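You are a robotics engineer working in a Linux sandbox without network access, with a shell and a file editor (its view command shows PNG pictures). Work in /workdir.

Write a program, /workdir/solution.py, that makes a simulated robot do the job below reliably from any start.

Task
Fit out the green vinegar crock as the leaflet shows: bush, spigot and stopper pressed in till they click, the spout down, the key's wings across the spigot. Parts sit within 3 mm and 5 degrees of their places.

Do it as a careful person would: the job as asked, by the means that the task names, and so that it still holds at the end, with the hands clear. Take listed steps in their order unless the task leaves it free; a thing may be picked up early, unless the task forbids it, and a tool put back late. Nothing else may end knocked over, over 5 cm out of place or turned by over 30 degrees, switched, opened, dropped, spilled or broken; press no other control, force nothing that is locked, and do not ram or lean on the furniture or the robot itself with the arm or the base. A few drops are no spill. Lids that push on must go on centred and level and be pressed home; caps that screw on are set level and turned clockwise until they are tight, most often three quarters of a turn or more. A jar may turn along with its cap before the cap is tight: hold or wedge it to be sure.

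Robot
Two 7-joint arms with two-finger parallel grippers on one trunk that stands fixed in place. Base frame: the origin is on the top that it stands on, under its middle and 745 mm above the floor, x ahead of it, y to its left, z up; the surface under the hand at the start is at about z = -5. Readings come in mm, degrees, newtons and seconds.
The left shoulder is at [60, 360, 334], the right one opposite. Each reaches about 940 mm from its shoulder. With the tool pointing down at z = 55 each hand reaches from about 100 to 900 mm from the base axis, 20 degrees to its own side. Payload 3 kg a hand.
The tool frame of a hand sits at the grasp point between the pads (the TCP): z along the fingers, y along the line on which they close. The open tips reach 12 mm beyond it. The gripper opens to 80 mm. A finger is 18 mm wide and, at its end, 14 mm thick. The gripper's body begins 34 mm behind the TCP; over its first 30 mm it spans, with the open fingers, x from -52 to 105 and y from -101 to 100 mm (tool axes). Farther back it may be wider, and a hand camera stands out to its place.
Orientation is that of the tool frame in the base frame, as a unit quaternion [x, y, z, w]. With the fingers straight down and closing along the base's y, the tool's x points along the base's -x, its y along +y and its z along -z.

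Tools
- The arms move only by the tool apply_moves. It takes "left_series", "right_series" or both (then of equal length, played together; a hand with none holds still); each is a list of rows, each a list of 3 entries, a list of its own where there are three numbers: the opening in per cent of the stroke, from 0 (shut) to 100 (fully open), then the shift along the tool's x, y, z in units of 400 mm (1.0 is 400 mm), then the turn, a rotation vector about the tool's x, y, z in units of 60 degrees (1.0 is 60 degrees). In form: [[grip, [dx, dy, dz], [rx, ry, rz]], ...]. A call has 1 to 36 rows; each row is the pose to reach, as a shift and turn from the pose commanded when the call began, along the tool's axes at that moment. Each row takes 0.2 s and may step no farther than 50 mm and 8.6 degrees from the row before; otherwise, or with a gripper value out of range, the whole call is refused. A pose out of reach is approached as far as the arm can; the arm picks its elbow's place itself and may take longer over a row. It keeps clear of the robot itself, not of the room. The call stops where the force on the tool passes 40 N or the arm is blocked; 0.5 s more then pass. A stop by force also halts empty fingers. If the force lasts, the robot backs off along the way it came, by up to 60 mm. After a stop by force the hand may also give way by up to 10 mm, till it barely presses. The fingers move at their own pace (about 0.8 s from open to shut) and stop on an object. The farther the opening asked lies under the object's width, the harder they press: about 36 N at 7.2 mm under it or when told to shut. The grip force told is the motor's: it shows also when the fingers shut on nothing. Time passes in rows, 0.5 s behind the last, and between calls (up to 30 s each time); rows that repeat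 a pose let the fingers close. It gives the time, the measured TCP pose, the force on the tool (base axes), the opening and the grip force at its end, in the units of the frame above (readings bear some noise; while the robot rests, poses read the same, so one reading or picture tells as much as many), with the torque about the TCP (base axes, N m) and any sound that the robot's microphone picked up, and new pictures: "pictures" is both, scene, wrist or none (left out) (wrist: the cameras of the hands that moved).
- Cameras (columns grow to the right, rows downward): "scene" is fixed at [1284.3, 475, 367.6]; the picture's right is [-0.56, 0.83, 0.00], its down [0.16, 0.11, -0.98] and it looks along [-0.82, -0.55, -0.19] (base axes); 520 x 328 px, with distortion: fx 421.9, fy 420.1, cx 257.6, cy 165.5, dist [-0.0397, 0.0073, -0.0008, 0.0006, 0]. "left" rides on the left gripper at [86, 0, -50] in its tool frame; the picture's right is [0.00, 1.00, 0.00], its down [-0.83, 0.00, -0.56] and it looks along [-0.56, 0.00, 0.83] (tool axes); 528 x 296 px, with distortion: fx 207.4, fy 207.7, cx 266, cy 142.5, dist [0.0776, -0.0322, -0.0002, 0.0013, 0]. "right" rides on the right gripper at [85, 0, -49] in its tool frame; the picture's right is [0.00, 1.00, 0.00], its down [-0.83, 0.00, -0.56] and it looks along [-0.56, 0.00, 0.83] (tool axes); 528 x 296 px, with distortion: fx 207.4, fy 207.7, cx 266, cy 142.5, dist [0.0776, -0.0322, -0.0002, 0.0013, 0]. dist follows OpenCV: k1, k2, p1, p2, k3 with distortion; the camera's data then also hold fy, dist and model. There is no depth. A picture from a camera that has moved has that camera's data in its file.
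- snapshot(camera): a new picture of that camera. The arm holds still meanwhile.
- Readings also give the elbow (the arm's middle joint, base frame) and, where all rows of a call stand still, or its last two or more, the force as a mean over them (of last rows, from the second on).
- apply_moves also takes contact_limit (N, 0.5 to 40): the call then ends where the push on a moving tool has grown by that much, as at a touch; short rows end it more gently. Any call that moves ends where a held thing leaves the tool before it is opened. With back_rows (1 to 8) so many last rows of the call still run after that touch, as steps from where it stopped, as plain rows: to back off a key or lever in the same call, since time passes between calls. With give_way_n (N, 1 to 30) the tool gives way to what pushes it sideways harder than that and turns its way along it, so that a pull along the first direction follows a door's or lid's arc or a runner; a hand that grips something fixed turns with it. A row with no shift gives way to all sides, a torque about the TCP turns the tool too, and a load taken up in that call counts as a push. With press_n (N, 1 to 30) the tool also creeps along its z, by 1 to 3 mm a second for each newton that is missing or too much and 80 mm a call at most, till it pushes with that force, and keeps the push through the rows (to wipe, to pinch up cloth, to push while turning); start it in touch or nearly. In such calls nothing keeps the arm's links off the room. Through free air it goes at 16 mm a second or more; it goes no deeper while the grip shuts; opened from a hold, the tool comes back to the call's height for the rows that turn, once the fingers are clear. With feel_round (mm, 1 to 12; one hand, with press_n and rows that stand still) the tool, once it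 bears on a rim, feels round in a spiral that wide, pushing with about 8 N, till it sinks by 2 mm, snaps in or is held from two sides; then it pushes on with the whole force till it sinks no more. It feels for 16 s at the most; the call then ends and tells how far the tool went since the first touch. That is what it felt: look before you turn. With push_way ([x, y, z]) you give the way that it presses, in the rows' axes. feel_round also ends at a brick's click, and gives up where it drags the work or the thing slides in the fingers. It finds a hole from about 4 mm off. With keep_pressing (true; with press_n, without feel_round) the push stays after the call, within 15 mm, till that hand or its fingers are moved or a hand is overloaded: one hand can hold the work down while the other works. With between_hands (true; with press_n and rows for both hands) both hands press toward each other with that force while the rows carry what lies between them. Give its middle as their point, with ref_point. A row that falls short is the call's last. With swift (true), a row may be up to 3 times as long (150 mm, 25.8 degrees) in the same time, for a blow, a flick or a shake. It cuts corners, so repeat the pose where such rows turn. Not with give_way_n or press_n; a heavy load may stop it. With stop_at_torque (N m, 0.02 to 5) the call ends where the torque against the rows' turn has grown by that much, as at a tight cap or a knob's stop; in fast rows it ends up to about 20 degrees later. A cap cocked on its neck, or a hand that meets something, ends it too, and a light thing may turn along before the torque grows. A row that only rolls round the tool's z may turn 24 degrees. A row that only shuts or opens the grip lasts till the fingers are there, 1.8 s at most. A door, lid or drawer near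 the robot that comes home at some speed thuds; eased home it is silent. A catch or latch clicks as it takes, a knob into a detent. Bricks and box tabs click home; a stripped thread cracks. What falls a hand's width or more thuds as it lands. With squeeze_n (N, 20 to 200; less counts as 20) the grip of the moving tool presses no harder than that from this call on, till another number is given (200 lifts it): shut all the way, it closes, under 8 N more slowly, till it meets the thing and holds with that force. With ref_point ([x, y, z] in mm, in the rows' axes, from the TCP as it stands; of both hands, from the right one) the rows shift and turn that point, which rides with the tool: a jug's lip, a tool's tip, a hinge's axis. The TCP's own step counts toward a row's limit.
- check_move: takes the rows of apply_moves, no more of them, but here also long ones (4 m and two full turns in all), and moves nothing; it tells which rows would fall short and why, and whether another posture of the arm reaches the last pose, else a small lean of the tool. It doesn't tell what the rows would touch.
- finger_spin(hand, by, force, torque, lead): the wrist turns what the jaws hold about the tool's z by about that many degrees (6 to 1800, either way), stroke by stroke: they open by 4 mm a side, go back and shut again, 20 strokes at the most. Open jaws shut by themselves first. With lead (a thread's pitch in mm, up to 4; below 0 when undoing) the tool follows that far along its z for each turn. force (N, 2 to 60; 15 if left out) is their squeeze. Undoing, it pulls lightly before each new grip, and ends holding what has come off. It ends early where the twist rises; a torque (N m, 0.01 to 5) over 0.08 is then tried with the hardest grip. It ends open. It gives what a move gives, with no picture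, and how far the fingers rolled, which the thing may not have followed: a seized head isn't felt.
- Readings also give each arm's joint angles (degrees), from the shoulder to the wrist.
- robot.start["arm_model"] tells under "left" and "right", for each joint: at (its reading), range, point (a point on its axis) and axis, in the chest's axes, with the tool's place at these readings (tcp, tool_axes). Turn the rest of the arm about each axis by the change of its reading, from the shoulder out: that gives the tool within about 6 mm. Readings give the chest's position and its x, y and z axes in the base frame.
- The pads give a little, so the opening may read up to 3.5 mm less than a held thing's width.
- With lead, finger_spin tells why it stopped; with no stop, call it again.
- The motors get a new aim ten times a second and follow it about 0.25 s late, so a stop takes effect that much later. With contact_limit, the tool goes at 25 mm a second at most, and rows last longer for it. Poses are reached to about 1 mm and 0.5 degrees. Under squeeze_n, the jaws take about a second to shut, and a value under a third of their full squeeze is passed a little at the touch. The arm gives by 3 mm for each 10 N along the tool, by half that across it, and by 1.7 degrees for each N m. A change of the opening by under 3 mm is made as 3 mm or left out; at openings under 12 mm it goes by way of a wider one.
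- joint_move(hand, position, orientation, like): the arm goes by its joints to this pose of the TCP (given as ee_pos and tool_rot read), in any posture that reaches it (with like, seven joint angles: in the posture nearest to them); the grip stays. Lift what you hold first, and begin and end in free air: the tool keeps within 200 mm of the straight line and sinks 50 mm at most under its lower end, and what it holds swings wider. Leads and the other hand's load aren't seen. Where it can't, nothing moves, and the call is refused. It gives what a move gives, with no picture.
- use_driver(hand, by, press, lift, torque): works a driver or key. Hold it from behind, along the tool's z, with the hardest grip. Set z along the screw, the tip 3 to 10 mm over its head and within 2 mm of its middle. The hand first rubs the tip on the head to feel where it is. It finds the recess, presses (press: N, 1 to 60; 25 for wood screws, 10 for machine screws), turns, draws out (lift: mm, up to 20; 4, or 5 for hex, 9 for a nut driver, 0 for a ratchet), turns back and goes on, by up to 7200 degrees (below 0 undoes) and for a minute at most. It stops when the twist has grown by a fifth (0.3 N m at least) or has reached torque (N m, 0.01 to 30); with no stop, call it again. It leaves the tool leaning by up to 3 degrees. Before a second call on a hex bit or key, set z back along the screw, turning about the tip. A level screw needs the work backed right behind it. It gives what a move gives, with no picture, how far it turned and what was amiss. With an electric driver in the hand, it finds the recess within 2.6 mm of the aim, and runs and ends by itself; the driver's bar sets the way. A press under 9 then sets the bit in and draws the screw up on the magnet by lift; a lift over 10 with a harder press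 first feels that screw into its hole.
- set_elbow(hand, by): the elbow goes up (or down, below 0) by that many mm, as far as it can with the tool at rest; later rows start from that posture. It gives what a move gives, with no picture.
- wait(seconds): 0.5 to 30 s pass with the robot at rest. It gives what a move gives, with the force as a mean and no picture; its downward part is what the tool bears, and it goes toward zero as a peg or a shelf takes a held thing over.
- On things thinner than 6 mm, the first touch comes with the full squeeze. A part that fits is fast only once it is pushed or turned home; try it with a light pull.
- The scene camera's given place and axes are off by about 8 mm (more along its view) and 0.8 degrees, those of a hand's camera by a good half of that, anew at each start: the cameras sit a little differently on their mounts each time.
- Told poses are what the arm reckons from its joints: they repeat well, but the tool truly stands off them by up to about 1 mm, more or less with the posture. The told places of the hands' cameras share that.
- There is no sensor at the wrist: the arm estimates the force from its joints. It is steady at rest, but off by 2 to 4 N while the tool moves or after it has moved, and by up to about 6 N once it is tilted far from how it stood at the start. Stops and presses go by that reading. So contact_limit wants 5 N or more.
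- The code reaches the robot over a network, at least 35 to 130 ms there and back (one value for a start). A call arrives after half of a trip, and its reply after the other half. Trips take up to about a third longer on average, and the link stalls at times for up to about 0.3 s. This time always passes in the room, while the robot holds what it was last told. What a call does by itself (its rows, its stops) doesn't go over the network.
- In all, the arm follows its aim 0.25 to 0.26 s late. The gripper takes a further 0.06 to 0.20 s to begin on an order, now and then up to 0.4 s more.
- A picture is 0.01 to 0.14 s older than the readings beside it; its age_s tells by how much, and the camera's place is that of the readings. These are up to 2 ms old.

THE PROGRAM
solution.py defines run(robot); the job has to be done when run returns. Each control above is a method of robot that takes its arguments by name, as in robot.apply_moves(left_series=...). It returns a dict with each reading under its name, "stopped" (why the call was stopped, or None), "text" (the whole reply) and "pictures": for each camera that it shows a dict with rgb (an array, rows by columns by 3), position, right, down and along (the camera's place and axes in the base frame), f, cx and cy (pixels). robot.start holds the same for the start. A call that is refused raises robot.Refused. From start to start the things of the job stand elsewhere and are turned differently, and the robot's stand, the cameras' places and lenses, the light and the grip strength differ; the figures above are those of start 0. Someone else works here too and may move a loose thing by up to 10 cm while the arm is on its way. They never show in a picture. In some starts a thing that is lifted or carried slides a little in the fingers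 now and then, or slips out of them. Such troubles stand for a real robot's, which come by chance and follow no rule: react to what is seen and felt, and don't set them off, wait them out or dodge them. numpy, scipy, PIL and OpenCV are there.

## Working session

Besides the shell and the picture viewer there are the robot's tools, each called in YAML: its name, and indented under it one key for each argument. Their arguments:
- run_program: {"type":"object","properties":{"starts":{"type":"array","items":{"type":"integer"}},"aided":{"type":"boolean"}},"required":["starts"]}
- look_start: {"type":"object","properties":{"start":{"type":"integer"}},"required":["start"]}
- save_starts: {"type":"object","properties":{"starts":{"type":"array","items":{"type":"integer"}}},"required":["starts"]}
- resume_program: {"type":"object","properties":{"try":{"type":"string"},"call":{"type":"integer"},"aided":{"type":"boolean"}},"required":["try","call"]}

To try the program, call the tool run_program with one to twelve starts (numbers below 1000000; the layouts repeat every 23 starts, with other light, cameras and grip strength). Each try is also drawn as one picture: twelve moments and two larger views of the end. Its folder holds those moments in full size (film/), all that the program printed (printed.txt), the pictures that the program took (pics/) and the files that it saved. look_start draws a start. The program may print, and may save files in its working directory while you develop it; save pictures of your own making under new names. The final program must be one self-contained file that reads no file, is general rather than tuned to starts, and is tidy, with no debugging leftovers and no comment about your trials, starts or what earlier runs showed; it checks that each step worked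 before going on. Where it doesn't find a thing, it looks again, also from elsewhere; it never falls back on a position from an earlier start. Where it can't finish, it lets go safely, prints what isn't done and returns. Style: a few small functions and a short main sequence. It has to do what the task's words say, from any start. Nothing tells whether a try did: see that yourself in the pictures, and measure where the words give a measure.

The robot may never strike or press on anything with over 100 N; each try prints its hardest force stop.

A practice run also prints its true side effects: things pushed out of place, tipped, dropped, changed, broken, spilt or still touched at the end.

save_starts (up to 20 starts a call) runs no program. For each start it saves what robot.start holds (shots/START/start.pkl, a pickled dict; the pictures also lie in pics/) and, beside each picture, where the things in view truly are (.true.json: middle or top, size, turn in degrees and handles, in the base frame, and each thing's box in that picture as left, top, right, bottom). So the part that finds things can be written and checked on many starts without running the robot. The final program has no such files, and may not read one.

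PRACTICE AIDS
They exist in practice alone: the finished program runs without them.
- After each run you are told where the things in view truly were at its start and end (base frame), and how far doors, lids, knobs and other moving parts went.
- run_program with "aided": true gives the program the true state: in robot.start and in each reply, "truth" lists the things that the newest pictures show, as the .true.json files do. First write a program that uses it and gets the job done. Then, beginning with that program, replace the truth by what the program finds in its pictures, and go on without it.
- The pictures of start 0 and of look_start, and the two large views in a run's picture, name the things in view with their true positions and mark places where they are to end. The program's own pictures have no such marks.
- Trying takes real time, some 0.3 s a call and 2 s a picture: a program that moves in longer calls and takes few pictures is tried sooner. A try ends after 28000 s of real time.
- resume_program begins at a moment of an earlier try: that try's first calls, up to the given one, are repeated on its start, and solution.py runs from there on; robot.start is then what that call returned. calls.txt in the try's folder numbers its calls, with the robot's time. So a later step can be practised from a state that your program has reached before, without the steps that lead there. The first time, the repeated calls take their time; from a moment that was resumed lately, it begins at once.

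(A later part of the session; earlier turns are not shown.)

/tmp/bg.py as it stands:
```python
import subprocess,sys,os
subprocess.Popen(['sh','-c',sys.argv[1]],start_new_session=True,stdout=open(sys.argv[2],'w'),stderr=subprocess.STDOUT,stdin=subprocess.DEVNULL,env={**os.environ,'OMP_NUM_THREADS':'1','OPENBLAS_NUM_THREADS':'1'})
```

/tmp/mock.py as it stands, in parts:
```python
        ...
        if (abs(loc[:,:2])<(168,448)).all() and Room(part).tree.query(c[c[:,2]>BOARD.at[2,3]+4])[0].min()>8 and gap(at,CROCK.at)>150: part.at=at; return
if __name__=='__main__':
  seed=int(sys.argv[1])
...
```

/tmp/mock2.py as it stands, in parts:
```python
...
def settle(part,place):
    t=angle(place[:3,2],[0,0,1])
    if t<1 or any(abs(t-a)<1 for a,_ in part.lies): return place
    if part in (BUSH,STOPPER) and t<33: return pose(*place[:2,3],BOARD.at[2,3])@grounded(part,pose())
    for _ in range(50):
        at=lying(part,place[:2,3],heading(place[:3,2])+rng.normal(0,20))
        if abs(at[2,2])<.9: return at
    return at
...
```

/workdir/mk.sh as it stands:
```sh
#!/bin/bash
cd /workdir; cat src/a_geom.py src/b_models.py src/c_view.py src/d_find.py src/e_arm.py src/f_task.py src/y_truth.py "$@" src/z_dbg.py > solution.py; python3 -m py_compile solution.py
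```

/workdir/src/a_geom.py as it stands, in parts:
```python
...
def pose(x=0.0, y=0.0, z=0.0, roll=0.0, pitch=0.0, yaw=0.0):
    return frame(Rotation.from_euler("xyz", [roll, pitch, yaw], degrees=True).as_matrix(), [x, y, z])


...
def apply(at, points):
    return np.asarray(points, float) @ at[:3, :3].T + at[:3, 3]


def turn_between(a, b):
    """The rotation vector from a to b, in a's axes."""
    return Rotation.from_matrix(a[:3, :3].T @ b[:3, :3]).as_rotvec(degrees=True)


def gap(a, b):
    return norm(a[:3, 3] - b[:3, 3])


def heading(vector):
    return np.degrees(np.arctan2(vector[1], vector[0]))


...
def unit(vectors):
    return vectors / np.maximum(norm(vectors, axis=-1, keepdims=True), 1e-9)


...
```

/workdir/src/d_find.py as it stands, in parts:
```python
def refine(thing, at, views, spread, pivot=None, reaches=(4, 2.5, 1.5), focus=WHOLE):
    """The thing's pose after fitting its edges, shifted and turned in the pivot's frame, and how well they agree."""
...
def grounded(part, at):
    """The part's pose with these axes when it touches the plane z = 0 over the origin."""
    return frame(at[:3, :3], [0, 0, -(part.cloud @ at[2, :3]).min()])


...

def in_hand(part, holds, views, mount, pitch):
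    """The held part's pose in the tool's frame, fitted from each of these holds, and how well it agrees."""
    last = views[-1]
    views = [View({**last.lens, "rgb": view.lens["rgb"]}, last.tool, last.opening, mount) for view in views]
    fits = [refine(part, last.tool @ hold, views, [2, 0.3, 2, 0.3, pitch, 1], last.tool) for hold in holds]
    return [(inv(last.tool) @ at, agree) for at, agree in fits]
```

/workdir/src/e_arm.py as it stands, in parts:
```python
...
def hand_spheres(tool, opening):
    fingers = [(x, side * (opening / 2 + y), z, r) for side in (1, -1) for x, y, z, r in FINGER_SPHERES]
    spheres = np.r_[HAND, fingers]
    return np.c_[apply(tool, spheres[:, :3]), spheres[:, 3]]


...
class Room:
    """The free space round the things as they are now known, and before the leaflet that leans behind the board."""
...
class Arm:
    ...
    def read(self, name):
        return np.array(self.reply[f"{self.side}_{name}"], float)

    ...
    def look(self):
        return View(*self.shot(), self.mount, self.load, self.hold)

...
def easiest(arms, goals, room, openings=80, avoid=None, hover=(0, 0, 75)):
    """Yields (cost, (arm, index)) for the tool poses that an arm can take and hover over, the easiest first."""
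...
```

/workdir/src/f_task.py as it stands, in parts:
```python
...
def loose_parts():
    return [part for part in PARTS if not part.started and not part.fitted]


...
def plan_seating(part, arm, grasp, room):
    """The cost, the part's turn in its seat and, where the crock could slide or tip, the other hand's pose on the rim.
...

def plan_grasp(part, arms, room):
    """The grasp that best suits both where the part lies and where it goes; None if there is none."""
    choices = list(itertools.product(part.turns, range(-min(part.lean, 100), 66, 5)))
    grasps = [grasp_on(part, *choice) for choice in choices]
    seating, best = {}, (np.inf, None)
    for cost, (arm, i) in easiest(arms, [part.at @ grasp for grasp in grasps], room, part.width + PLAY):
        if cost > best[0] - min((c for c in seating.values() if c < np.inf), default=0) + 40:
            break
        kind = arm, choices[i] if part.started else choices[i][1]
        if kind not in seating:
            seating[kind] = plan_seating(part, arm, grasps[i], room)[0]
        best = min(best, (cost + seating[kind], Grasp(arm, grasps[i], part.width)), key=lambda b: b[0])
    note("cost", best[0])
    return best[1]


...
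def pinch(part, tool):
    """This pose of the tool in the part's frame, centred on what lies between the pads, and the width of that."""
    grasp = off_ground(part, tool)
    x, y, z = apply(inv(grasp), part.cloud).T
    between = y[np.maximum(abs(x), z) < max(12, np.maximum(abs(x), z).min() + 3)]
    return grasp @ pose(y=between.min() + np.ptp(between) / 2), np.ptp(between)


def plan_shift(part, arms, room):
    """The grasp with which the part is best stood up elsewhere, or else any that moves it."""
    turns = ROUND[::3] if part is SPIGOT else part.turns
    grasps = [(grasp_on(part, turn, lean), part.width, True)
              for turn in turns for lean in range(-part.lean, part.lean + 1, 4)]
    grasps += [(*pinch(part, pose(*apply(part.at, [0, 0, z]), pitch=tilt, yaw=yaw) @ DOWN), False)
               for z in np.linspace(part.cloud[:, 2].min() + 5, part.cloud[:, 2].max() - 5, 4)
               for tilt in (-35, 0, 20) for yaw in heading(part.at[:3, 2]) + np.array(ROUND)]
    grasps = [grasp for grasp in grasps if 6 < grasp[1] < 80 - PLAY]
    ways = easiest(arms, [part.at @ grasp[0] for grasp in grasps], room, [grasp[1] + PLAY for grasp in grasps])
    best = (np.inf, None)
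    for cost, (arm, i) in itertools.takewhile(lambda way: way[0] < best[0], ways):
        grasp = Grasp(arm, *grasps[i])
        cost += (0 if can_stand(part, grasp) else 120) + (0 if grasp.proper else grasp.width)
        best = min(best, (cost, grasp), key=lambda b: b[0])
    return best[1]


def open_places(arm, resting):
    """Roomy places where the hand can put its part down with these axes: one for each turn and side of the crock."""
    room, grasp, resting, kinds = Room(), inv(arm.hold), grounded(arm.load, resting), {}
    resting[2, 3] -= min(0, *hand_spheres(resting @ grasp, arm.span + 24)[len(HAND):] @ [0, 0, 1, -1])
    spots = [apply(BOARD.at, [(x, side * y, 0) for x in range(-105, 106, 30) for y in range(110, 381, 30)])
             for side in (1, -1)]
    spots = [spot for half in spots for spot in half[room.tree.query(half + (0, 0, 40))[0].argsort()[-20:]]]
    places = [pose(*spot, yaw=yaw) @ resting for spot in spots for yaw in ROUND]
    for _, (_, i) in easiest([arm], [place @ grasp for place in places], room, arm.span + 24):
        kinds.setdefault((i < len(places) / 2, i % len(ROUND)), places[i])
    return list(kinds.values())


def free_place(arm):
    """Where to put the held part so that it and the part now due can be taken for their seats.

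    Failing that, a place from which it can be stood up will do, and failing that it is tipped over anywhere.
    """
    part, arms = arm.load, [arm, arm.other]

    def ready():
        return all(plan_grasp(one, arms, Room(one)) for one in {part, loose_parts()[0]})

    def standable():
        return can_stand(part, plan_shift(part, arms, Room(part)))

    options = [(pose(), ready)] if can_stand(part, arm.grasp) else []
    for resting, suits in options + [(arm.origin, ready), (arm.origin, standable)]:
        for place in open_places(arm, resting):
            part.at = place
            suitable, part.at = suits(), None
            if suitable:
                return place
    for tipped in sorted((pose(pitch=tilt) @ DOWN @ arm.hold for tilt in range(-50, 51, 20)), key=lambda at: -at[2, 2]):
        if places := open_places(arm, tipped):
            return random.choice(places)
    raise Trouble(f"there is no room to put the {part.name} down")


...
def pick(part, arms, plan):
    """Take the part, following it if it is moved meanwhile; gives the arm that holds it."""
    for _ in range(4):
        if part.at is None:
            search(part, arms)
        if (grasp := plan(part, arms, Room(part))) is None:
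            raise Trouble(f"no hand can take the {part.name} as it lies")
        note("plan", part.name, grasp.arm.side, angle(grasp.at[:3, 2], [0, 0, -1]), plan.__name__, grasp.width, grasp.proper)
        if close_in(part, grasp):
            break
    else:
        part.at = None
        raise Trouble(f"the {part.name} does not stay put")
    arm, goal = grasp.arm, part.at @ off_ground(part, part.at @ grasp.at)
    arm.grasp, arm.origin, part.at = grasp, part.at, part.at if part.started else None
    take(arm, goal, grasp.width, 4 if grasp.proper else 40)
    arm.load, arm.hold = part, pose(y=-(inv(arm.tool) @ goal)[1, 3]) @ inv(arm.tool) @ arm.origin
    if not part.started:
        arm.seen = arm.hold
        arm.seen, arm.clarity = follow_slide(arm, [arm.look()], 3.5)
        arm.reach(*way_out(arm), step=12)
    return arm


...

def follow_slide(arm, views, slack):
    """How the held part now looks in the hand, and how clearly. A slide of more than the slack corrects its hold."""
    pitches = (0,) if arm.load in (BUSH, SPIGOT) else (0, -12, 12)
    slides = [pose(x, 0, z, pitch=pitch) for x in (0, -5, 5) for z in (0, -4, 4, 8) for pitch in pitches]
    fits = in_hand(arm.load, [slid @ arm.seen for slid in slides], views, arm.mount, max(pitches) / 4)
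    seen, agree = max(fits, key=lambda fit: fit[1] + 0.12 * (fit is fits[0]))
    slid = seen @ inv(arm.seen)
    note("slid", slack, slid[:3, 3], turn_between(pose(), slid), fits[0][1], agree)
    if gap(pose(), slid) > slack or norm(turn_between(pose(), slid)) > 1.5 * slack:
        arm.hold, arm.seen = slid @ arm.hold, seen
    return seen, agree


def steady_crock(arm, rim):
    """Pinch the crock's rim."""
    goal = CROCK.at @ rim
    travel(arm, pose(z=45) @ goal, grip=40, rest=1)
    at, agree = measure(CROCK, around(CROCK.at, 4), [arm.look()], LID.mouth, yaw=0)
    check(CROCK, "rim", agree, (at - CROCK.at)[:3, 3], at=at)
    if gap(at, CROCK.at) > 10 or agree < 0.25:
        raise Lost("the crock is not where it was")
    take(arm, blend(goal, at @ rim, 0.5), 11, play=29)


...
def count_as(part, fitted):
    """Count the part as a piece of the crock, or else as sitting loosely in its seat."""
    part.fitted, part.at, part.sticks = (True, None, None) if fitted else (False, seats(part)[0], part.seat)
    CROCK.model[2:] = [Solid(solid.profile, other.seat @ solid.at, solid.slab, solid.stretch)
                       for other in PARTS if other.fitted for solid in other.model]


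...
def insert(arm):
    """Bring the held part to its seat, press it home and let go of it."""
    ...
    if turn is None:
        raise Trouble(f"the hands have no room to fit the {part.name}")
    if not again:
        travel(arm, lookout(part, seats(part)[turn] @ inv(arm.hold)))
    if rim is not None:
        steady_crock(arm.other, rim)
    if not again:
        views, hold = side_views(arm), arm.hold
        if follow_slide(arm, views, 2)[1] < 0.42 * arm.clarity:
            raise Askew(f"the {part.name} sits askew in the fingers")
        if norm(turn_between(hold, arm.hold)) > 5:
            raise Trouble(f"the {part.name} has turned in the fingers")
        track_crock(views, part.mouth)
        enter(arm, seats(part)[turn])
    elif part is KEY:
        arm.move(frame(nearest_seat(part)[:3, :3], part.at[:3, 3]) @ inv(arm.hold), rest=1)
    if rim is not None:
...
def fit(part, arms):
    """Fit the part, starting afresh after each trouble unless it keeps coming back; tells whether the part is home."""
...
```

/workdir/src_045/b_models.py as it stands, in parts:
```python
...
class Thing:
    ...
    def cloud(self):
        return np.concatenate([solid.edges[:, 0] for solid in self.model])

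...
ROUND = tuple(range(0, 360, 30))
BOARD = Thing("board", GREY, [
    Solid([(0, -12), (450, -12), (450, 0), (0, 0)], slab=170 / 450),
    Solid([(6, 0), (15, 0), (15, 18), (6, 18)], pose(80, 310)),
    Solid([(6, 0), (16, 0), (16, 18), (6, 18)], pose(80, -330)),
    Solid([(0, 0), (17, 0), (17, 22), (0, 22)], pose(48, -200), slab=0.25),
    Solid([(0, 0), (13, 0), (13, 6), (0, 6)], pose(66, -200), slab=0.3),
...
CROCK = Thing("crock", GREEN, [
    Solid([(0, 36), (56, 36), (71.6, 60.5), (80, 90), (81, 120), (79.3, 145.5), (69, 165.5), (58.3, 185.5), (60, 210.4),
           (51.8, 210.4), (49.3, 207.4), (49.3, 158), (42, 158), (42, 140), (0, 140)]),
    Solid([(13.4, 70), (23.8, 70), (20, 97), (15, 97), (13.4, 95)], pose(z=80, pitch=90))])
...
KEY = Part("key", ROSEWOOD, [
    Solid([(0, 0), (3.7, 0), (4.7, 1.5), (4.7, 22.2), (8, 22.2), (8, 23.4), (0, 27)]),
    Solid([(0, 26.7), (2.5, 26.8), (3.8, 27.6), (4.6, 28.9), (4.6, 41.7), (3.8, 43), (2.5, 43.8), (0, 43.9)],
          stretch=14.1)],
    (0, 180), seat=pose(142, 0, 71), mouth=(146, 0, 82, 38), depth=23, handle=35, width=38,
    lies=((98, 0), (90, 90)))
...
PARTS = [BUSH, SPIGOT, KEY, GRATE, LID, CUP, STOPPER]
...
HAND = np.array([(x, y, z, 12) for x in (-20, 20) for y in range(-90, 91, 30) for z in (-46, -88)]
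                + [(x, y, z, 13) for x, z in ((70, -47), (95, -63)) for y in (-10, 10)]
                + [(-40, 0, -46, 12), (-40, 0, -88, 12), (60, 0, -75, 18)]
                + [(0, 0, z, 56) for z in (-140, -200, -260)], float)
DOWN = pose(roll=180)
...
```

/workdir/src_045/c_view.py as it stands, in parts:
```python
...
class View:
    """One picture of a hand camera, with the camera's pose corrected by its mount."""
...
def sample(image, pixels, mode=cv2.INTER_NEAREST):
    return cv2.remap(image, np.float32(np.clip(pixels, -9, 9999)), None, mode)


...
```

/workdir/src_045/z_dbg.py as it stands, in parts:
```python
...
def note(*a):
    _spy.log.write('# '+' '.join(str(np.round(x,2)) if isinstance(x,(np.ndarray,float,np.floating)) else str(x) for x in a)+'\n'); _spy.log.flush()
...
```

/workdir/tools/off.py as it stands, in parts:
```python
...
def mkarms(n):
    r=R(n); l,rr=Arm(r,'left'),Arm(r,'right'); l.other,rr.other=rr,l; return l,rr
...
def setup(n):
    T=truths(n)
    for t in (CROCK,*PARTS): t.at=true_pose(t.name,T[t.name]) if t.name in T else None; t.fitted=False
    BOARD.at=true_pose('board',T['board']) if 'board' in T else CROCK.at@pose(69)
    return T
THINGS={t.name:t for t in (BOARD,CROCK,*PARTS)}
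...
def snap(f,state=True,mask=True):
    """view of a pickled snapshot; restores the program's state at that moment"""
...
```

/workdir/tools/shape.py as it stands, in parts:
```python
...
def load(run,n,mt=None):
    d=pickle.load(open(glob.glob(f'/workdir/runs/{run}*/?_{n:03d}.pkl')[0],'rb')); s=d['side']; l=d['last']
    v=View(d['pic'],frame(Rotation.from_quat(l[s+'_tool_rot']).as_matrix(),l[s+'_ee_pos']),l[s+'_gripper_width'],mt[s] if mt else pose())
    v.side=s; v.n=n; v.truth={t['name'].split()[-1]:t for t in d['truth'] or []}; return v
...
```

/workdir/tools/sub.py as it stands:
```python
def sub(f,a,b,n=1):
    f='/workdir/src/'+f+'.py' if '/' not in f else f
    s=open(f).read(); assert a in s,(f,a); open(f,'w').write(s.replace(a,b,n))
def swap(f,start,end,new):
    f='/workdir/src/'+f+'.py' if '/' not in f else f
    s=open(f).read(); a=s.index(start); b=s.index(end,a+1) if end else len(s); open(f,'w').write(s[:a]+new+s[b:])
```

```bash
cd /workdir && cat > /tmp/k2.py <<'EOF'
exec(open('/tmp/mock.py').read().split("if __name")[0])
part=KEY
for n in map(int,sys.argv[1:]):
    CROCK.model=list(_BASE); setup(n); arms=l,r=mkarms(n)
    for p in PARTS[:PARTS.index(part)]: count_as(p,True)
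    room=Room(part); print(n,{p.name:apply(inv(BOARD.at),p.at[:3,3])[:2].round().tolist() for p in PARTS[3:] if p.at is not None})
    G=[g for g in (pose(z=38,pitch=lean)@DOWN@pose(z=-2.5) for lean in (55,60,65,70)) if plan_seating(part,r,g,room)[0]<np.inf]
    rest=grounded(part,pose(pitch=98)); G=[pose(yaw=180)@g for g in G]
    for x in (105,45,-15,-75):
        row=''
        for y in (350,290,230,170,110,-110,-170,-230,-290,-350):
            spot=apply(BOARD.at,[x,y,0]); s=''
            for k,yaw in enumerate(ROUND):
                place=pose(*spot,yaw=yaw)@rest
                if next(easiest([r],[pose(z=7)@place@g for g in G],room,51),None): s+='%x'%k
            row+=f'{s:13s}'
        print(x,'\t',row)
EOF
OMP_NUM_THREADS=1 python3 /tmp/k2.py 0 3; cat /tmp/b5.txt
```

```text
0 {'grate': [-149.0, -251.0], 'lid': [-87.0, 378.0], 'cup': [30.0, -309.0], 'stopper': [-154.0, 165.0]}
105 	              a            4a           ab           0123         089ab        0129ab       012ab        0123b        01289ab      
45 	 56a          56           45b          b            01           8ab          019          025b         12345a       1789a        
-15 	 a                         3456b        5            014          9b           9            145          23458        4789a        
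-75 	              b            023          13           12           9a           8ab          1b           8            89           
3 {'grate': [-166.0, -326.0], 'lid': [-82.0, 366.0], 'cup': [-72.0, -342.0], 'stopper': [-138.0, 223.0]}
105 	                                        a                         0ab          012ab        0125ab       01b          01289ab      
45 	                           5                                      b            019          05           1a           19a          
-15 	                                        4            4                         9            5            4            2389a        
-75 	                                                     3            9a           6b           05           014          01289ab      
```

```bash
cd /workdir && python3 - <<'EOF'
import sys; sys.path.insert(0,'tools')
from sub import *
swap('f_task','def open_places','def free_place','''def open_places(arm, resting):
    """A sample of the roomy places where the hand can put its part down with these axes, the easiest first."""
    room, grasp, resting = Room(), inv(arm.hold), grounded(arm.load, resting)
    resting[2, 3] -= min(0, *hand_spheres(resting @ grasp, arm.span + 24)[len(HAND):] @ [0, 0, 1, -1])
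    spots = [apply(BOARD.at, [(x, side * y, 0) for x in range(-105, 106, 30) for y in range(110, 381, 30)])
             for side in (1, -1)]
    spots = [spot for half in spots for spot in half[room.tree.query(half + (0, 0, 40))[0].argsort()[-20:]]]
    places = random.sample([pose(*spot, yaw=yaw) @ resting for spot in spots for yaw in ROUND], 150)
    return [places[i] for _, (_, i) in easiest([arm], [place @ grasp for place in places], room, arm.span + 24)]


''')
sub('f_task','''def plan_grasp(part, arms, room):
    """The grasp that best suits both where the part lies and where it goes; None if there is none."""''','''def plan_grasp(part, arms, room, seating=None):
    """The grasp that best suits both where the part lies and where it goes, or None. `seating` keeps costs once found."""''')
sub('f_task','seating, best = {}, (np.inf, None)','seating, best = {} if seating is None else seating, (np.inf, None)')
swap('f_task','''    part, arms = arm.load, [arm, arm.other]

    def ready''','''    def standable''','''    part, due, arms, seating = arm.load, loose_parts()[0], [arm, arm.other], {}

    def ready():
        return plan_grasp(part, arms, Room(part), seating) and (part is due or plan_grasp(due, arms, Room(due)))

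''')
sub('/tmp/mock2.py',"if abs(at[2,2])<.9: return at","if abs(at[2,2])<.9 and not(part is KEY and abs(at[2,1])>.5): return at")
EOF
python3 /tmp/bg.py 'for p in key spigot cup stopper bush; do python3 /tmp/mock2.py $p 1 0 1 3 4 7 10 13 16 19 22; done' /tmp/m2A.txt; sleep 420; cat /tmp/b5.txt /tmp/m2A.txt
```

```text
168
43 26 spig [ 0.1 -0.2] t 4 old [ 4.4 -1.8] new [-0.1  0. ] d0.5 p0.8 a0.44 0.46 0.46 
43 26 spig [6.  4.2] t -33 old [4.  5.1] new [5.9 4.3] d0.2 p0.4 a0.59 0.14 0.14 
43 35 spig [2.  1.4] t 0 old [ 1.  -0.7] new [ 1.3 -0.7] d2.1 p0.5 a0.66 0.32 0.63 
43 41 spig [1.6 0.9] t -10 old [2.  5.2] new [ 1.2 -1.2] d1.9 p1.4 a0.54 0.34 0.46 
43 41 spig [5.3 6.6] t -41 old [2.7 5.6] new [5.5 4.6] d2.1 p-0.5 a0.43 0.17 0.30 
43 42 spig [0.1 0.8] t 0 old [0.1 0.8] new [-0.  -1.1] d1.6 p1.5 a0.62 0.53 0.70 
43 42 grat [ 3.  -0.9] t 1 old [ 0.4 -3. ] new [ 0.4 -2.3] d0.9 p8.2 a0.62 0.28 0.55 
43 44 key [-2.  0.] t 3 old [-0.9 -0.6] new [-2.3  0.2] d0.2 p1.2 a0.82 0.60 0.60 
43 44 lid [-1.5  6.8] t 1 old [-1.6 -0.7] new [-1.7 -0.3] d7.2 p0.0 a0.43 0.11 0.47 
43 44 cup [ 4.7 -0.7] t 4 old [ 1.6 -1.3] new [2.4 1.7] d2.1 p4.6 a0.67 0.16 0.16 
43 44 stop [-0.   3.7] t 1 old [-3.6  1. ] new [-1.5  4.7] d0.8 p4.4 a0.54 0.25 0.25 
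45 41 lid [0.3 5.3] t 1 old [0.6 0.4] new [0.7 0.4] d4.9 p-1.7 a0.53 0.28 0.50 
45 44 spig [-0.7  1.7] t 0 old [2.7 0.1] new [-0.8  0.1] d1.6 p0.4 a0.65 0.27 0.59 
45 45 lid [-1.  10.6] t 2 old [-5.4  2.4] new [-1.1  0.1] d10.5 p0.4 a0.59 0.15 0.51 
45 48 bush [-0.5  2.9] t -6 old [-0.5  2.9] new [-0.4  1.9] d1.4 p-0.8 a0.65 0.74 0.74 
45 48 lid [ 0.1 12.4] t 1 old [-4.9  2.9] new [-0.3 -0.2] d12.6 p0.3 a0.54 0.11 0.47 
45 48 stop [-3.2  6.5] t 7 old [ 0.1 -1.2] new [-0.5  0.5] d5.8 p-8.0 a0.77 0.40 0.63 
46 30 bush [-1.4  2.4] t -6 old [-1.4  2.4] new [-2.   0.4] d0.4 p6.9 a0.54 0.59 0.81 
46 30 stop [-1.6 -0.2] t 0 old [-1.  -0.1] new [-0.8 -0.3] d0.4 p-4.2 a0.85 0.72 0.72 
46 42 spig [-0.1 -0. ] t 0 old [-0.1 -0. ] new [-0.4 -2. ] d1.7 p1.9 a0.63 0.46 0.62 
46 42 grat [ 2.9 -1.1] t 5 old [ 0.7 -0.6] new [ 0.5 -2.8] d1.7 p8.1 a0.67 0.29 0.60 
46 48 grat [ 2.  -2.9] t 0 old [ 2.  -2.9] new [ 2.2 -2.5] d0.4 p-0.2 a0.71 0.69 0.69 
46 48 stop [-0.2  2.6] t 6 old [-0.1 -0.5] new [0.  0.9] d1.6 p-0.6 a0.78 0.85 0.85 
46 49 key [ 0.1 -1.4] t 2 old [-1.7 -0.4] new [-0.2 -1. ] d0.5 p0.3 a0.71 0.64 0.64 
46 50 lid [-1.   2.7] t 0 old [-2.2 -0.2] new [-1.5 -0.4] d3.1 p-0.3 a0.58 0.30 0.60 
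46 50 stop [-1.5  5.8] t 1 old [-1.5  5.8] new [-1.4  5.6] d0.2 p-0.2 a0.70 0.59 0.59 
46 51 spig [0.5 0.9] t 0 old [ 4.5 -0.2] new [ 0.5 -0.3] d1.1 p0.5 a0.66 0.37 0.72 
46 51 grat [-0.1 -2. ] t 2 old [-1.5  0.2] new [-0. -2.] d0.2 p-0.1 a0.68 0.68 0.68 
46 52 spig [-0.   0.9] t 0 old [-2.4  1.4] new [-0.1  0. ] d0.9 p0.3 a0.70 0.56 0.72 
46 52 key [-0.8 -0.5] t 2 old [-2.8  0.7] new [-1.5  0.1] d0.7 p1.0 a0.73 0.77 0.77 
1 0  @[ 37. 348.] t98 h-9 keyP:l98/0 t98 key:r65/381 4s
1 1  @[-17. 395.] t98 h11 keyP:l98/0 t98 key:r55/344 5s
1 3  @[ 12. 343.] t90 h-51 keyP:l90/0 t60 keyP:r133/0 t103 keyP:r98/0 t98 key:r55/393 63s
1 4  @[-66. 217.] t98 h135 keyP:l98/0 t98 key:r65/249 7s
1 7  @[102. 388.] t90 h60 keyP:l90/0 t40 keyP:l118/0 t88 keyS:l100/0 t98 key:r75/303 63s
1 10  @[-11. 230.] t90 h86 keyP:l90/0 t40 keyP:r133/0 t98 key:r65/325 loose key:r35/325 49s
1 13  @[ 66. 244.] t90 h53 keyP:l90/0 t48 graS:r0/0 t0 key:r55/450 79s
1 16  @[-57. 424.] t90 h-177 keyP:l90/0 t40 key:l65/315 loose key:r30/248 64s
1 19  @[119. 170.] t90 h-88 keyP:r90/0 t60 key:r75/290 22s
1 22  @[106. 257.] t98 h-64 key:r65/309 1s
1 0  @[ 51. 139.] t87 h-9 spiS:l72/0 t0 spi:r30/326 4s
1 1  @[-28. 109.] t82 h106 stoS:l32/0 t0 spi:l75/431 loose spi:r55/254 15s
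1 3  @[ -1. 189.] t87 h-51 spiP:l87/0 t87 spiS:r76/0 t0 spi:r55/257 15s
1 4  @[ 80. 129.] t87 h-63 spiS:r72/0 t0 spi:l55/406 loose spi:r45/227 20s
1 7 FAIL @[-8. 93.] t82 h177 [no plan_shift] [no plan_shift] [no plan_shift] 0s
```

```bash
cd /workdir && python3 - <<'EOF'
import sys; sys.path.insert(0,'tools')
from sub import *
swap('d_find','def in_hand',None,'')
s=open('src/d_find.py').read().rstrip('\n')+'\n\n\n'; open('src/d_find.py','w').write(s)
swap('f_task','def follow_slide','def steady_crock','''def follow_slide(arm, views, slack, sideways):
    """How the held part now looks in the hand, and how clearly. A slide of more than the slack corrects its hold."""
    views = [View({**views[0].lens, "rgb": view.lens["rgb"]}, views[0].tool, arm.span, arm.mount) for view in views]
    tool, up = views[0].tool, (arm.hold @ inv(arm.origin))[:3, 2]
    plumb = tool @ pose(pitch=heading(-up[::-2]))
    slides = [plumb @ pose(z=z, pitch=pitch) @ inv(plumb) for z in (0, -2, 2, 4, 7, 10, 13) for pitch in (0, -5, 5, -9, 9)]
    fits = [refine(arm.load, slid @ tool @ arm.seen, views, [sideways, 0.3, 2, 0.3, 4, 1], plumb) for slid in slides]
    at, agree = max(fits, key=lambda fit: fit[1] + 0.1 * (fit is fits[0]))
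    seen = inv(tool) @ at
    slid = seen @ inv(arm.seen)
    note("slid", slack, slid[:3, 3], turn_between(pose(), slid), fits[0][1], agree)
    if gap(pose(), slid) > slack or norm(turn_between(pose(), slid)) > 2 * slack:
        arm.hold, arm.seen = slid @ arm.hold, seen
    return seen, agree


''')
sub('f_task','follow_slide(arm, [arm.look()], 3.5)','follow_slide(arm, [arm.look()], slack=3.5, sideways=2)')
sub('f_task','follow_slide(arm, views, 2)','follow_slide(arm, views, slack=1.8, sideways=0.35)')
EOF
cat > /tmp/b6.py <<'EOF'
exec(open('/workdir/tools/off.py').read())
import types
N=[]; shape.note=lambda *a:N.append(a)
MID={'bush':[0,0,-1],'spigot':[3.4,0,20.5],'key':[0,0,22],'grate':[0,0,26],'lid':[0,0,20],'cup':[0,0,32],'stopper':[0,0,18.5]}
for run,name,ns in pickle.load(open('/tmp/cases.pkl','rb')):
    P=THINGS[name]; v0=snap(f'{run}:{ns[0]}'); arm=types.SimpleNamespace(load=P,hold=v0.hold,seen=v0.hold,origin=v0.tool@v0.hold,span=v0.opening,mount=v0.mount)
    arm.seen,c=follow_slide(arm,[v0],3.5,2); h1=arm.hold
    v1,v2,v3=[snap(f'{run}:{n}') for n in ns[1:]]; a=follow_slide(arm,[v1,v2],1.8,.35)[1]; tool=v3.tool; t=v3.truth[name]
    y=unit(tool[:3,1]*[1,1,0]); A=np.c_[np.cross(y,[0,0,-1]),y,[0,0,-1]]
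    e=[((t['centre']-apply(tool@h,MID[name]))@A)[[0,2]] for h in (v0.hold,arm.hold)]; tilt=t['tilt']-(90 if name in('bush','spigot') else 0)
    if norm(e[0])>2.8 or abs(tilt)>2 or arm.hold is not v0.hold or a<.6*c: print(run[1:3],run[9:],name[:4],e[0].round(1),'t',tilt,'new',e[1].round(1),f"p{turn_between(pose(),arm.hold@inv(v0.hold))[1]:.1f} a{c:.2f} {a:.2f}",'FIRST'*(h1 is not v0.hold),flush=True)
print('end')
EOF
python3 /tmp/bg.py 'python3 /tmp/b6.py' /tmp/b6.txt; sleep 560; cat /tmp/b6.txt; tail -n +16 /tmp/m2A.txt
```

```text
43 26 spig [ 0.1 -0.2] t 4 new [ 0.1 -0.2] p-0.0 a0.43 0.49 
43 26 spig [6.  4.2] t -33 new [6.  4.2] p0.0 a0.58 0.18 
43 35 spig [2.  1.4] t 0 new [ 1.3 -1. ] p0.5 a0.67 0.63 
43 41 spig [1.6 0.9] t -10 new [1.6 0.9] p-0.0 a0.51 0.48 
43 41 spig [5.3 6.6] t -41 new [5.6 4.6] p-0.5 a0.43 0.29 
43 42 grat [ 3.  -0.9] t 1 new [ 0.8 -2.6] p8.2 a0.66 0.56 
43 44 key [-2.  0.] t 3 new [-0.8  0.1] p-5.0 a0.82 0.68 
43 44 lid [-1.5  6.8] t 1 new [-1.6 -0.8] p0.0 a0.43 0.45 
43 44 cup [ 4.7 -0.7] t 4 new [2.7 1.8] p3.6 a0.67 0.14 
43 44 stop [-0.   3.7] t 1 new [-1.5  0.8] p2.3 a0.53 0.36 
45 41 lid [0.3 5.3] t 1 new [ 0.1 -0.7] p1.4 a0.53 0.52 
45 45 lid [-1.  10.6] t 2 new [-0.9  0.1] p0.4 a0.60 0.52 
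45 48 bush [-0.5  2.9] t -6 new [-1.2 -0.4] p7.9 a0.64 0.88 
45 48 lid [ 0.1 12.4] t 1 new [-0.4 -0.4] p0.5 a0.54 0.49 
45 48 stop [-3.2  6.5] t 7 new [-0.8  0.7] p-8.9 a0.82 0.60 
46 30 bush [-1.4  2.4] t -6 new [-2.   0.5] p7.0 a0.55 0.82 
46 30 stop [-1.6 -0.2] t 0 new [-1.  -0.3] p-4.2 a0.85 0.72 
46 42 grat [ 2.9 -1.1] t 5 new [-0.1 -2.2] p8.4 a0.78 0.58 
46 48 grat [ 2.  -2.9] t 0 new [ 2.  -2.9] p-0.0 a0.71 0.70 
46 48 stop [-0.2  2.6] t 6 new [-0.2  2.6] p0.0 a0.81 0.85 
46 50 lid [-1.   2.7] t 0 new [-1.5 -0.3] p-0.2 a0.59 0.62 
46 50 stop [-1.5  5.8] t 1 new [-1.5  5.8] p-0.0 a0.70 0.61 
end
1 10  @[ 63. 147.] t87 h35 spiP:l87/0 t87 spiS:l76/0 t0 spi:r45/333 16s
1 13  @[-24.  98.] t87 h53 spiS:l48/0 out15 t0 spi:r55/328 8s
1 16  @[ 79. 125.] t90 h113 spiP:l107/0 t90 spiS:l76/0 t0 spi:l35/396 loose spi:r45/239 20s
1 19  @[49. 95.] t87 h-118 spiP:l117/0 t87 spiS:l76/0 t0 spi:r50/255 22s
1 22  @[ 41. 141.] t82 h-34 spi:r60/271 5s
1 0  @[  31. -146.] t72 h103 cupP:r90/0 t72 cup:r40/146 4s
1 1  @[ -20. -150.] t72 h-147 cup:l40/155 3s
1 3  @[-119. -287.] t72 h-50 cup:r40/133 3s
1 4  @[   6. -213.] t72 h45 cup:r60/257 1s
1 7  @[-159. -202.] t72 h-95 cup:l60/183 3s
1 10  @[  49. -272.] t72 h-179 cup:r65/155 2s
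1 13  @[ -73. -154.] t72 h61 cupP:r72/0 t72 cup:r55/149 7s
1 16  @[  15. -258.] t72 h-18 cupP:l72/0 t72 cup:l50/128 6s
1 19  @[ -12. -245.] t72 h6 cupP:l72/0 t72 cup:l50/183 4s
1 22  @[ -25. -225.] t72 h75 cup:r60/237 1s
1 0 FAIL @[-102.  105.] t70 h-9 [no plan_shift] [no plan_shift] [no plan_shift] 1s
1 1  @[-112.  134.] t70 h11 stoP:l61/0 t70 sto:l45/143 7s
1 3  @[-58. 195.] t70 h20 sto:l65/169 3s
1 4 FAIL @[-42. 111.] t70 h-128 [no plan_shift] [no plan_shift] [no plan_shift] 1s
1 7  @[-64. 192.] t122 h39 stoP:l111/0 t77 sto:l70/169 148s
1 10  @[-93. 121.] t122 h86 stoS:l100/0 t122 sto:l65/342 3s
1 13  @[-122.  142.] t70 h165 stoS:r76/0 t70 sto:r50/151 8s
1 16  @[-131.  201.] t122 h-177 stoP:l139/0 t122 sto:l65/352 4s
1 19  @[-76. 141.] t70 h-158 stoS:l100/0 t70 sto:l65/146 5s
1 22 FAIL @[-77.  98.] t122 h37 [no plan_shift] [no plan_shift] [no plan_shift] 1s
1 0  @[ 49. -71.] t79 h-9 bus:r55/287 13s
1 1  @[ 96. -47.] t79 h-10 bus:r50/263 16s
1 3  @[   4. -146.] t79 h-51 bus:r60/328 15s
1 4  @[  73. -100.] t0 h0 bus:r20/242 34s
1 7  @[  -8. -161.] t0 h0 bus:r15/257 26s
1 10  @[ 45. -46.] t180 h86 busS:r152/0 out15 t102 busP:r96/0 t79 bus:r65/489 [mock: no IK] 162s
```

```bash
cd /workdir && tail -n 4 /tmp/m2A.txt; pkill -f mock2; python3 - <<'EOF'
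import sys; sys.path.insert(0,'tools')
from sub import *
swap('f_task','''    grasps += [(*pinch(''','''    grasps = [grasp for grasp''','''    grasps += [(*pinch(part, pose(*apply(part.at, [0, 0, z]), pitch=tilt, yaw=yaw) @ DOWN @ pose(x)), False)
               for z in np.linspace(part.cloud[:, 2].min() + 5, part.cloud[:, 2].max() - 5, 4)
               for tilt, x in ((-35, 0), (0, 0), (20, 0), (26, 8)) for yaw in heading(part.at[:3, 2]) + np.array(ROUND)]
''')
EOF
python3 /tmp/bg.py 'python3 /tmp/mock2.py spigot 1 7; python3 /tmp/mock2.py bush 1 13 16 19 22' /tmp/m2B.txt; OMP_NUM_THREADS=1 timeout 500 python3 /tmp/mock2.py stopper 1 0 4 22; cat /tmp/m2B.txt; cat /tmp/drop2.py /tmp/pop.py
```

```text
1 4  @[  73. -100.] t0 h0 bus:r20/242 34s
1 7  @[  -8. -161.] t0 h0 bus:r15/257 26s
1 10  @[ 45. -46.] t180 h86 busS:r152/0 out15 t102 busP:r96/0 t79 bus:r65/489 [mock: no IK] 162s
1 13  @[124. -52.] t79 h16 bus:r55/279 30s
1 0  @[-102.  105.] t70 h-9 stoP:l59/0 out15 t70 sto:l45/145 8s
1 4 FAIL @[-42. 111.] t70 h-128 [no plan_shift] [no plan_shift] [no plan_shift] 1s
1 22  @[-77.  98.] t122 h37 stoP:l99/0 out15 t122 sto:l65/336 2s

_pick=pick; _dropped=set()
def pick(part, arms, plan):
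    arm=_pick(part, arms, plan)
    if part.name in _dropped or part.started or part in (GRATE,LID): return arm
    _dropped.add(part.name); rng=np.random.default_rng(int(CROCK.at[0,3]*10)+len(_dropped))
    arm.load=None
    arm.move(pose(*rng.uniform(-25,25,2),rng.uniform(0,20))@arm.tool@pose(pitch=rng.uniform(-15,15),roll=rng.uniform(-12,12)),step=8,rest=1)
    arm.move(grip=80,rest=8)
    raise Trouble('practice drop')

_ph=press_home; _np=next_part; _st={}
def next_part():
    if KEY.fitted and 'a' not in _st: _st['a']=1; Arm.clicks-=1
    return _np()
def press_home(arm, steadied, again):
    if 'a' in _st and 'b' not in _st:
        _st['b']=1; Arm.clicks+=1; way=seats(SPIGOT)[0][:3,2]
        press(arm.other, DOWN[:3, 2], 22, 8)
        press(arm, way, 33, 4, lambda: Arm.clicks<2)
        press(arm, way, 0, 4)
        press(arm.other, DOWN[:3, 2], 0, 3)
        print('pulled; clicks',Arm.clicks)
        return False
    return _ph(arm, steadied, again)
```

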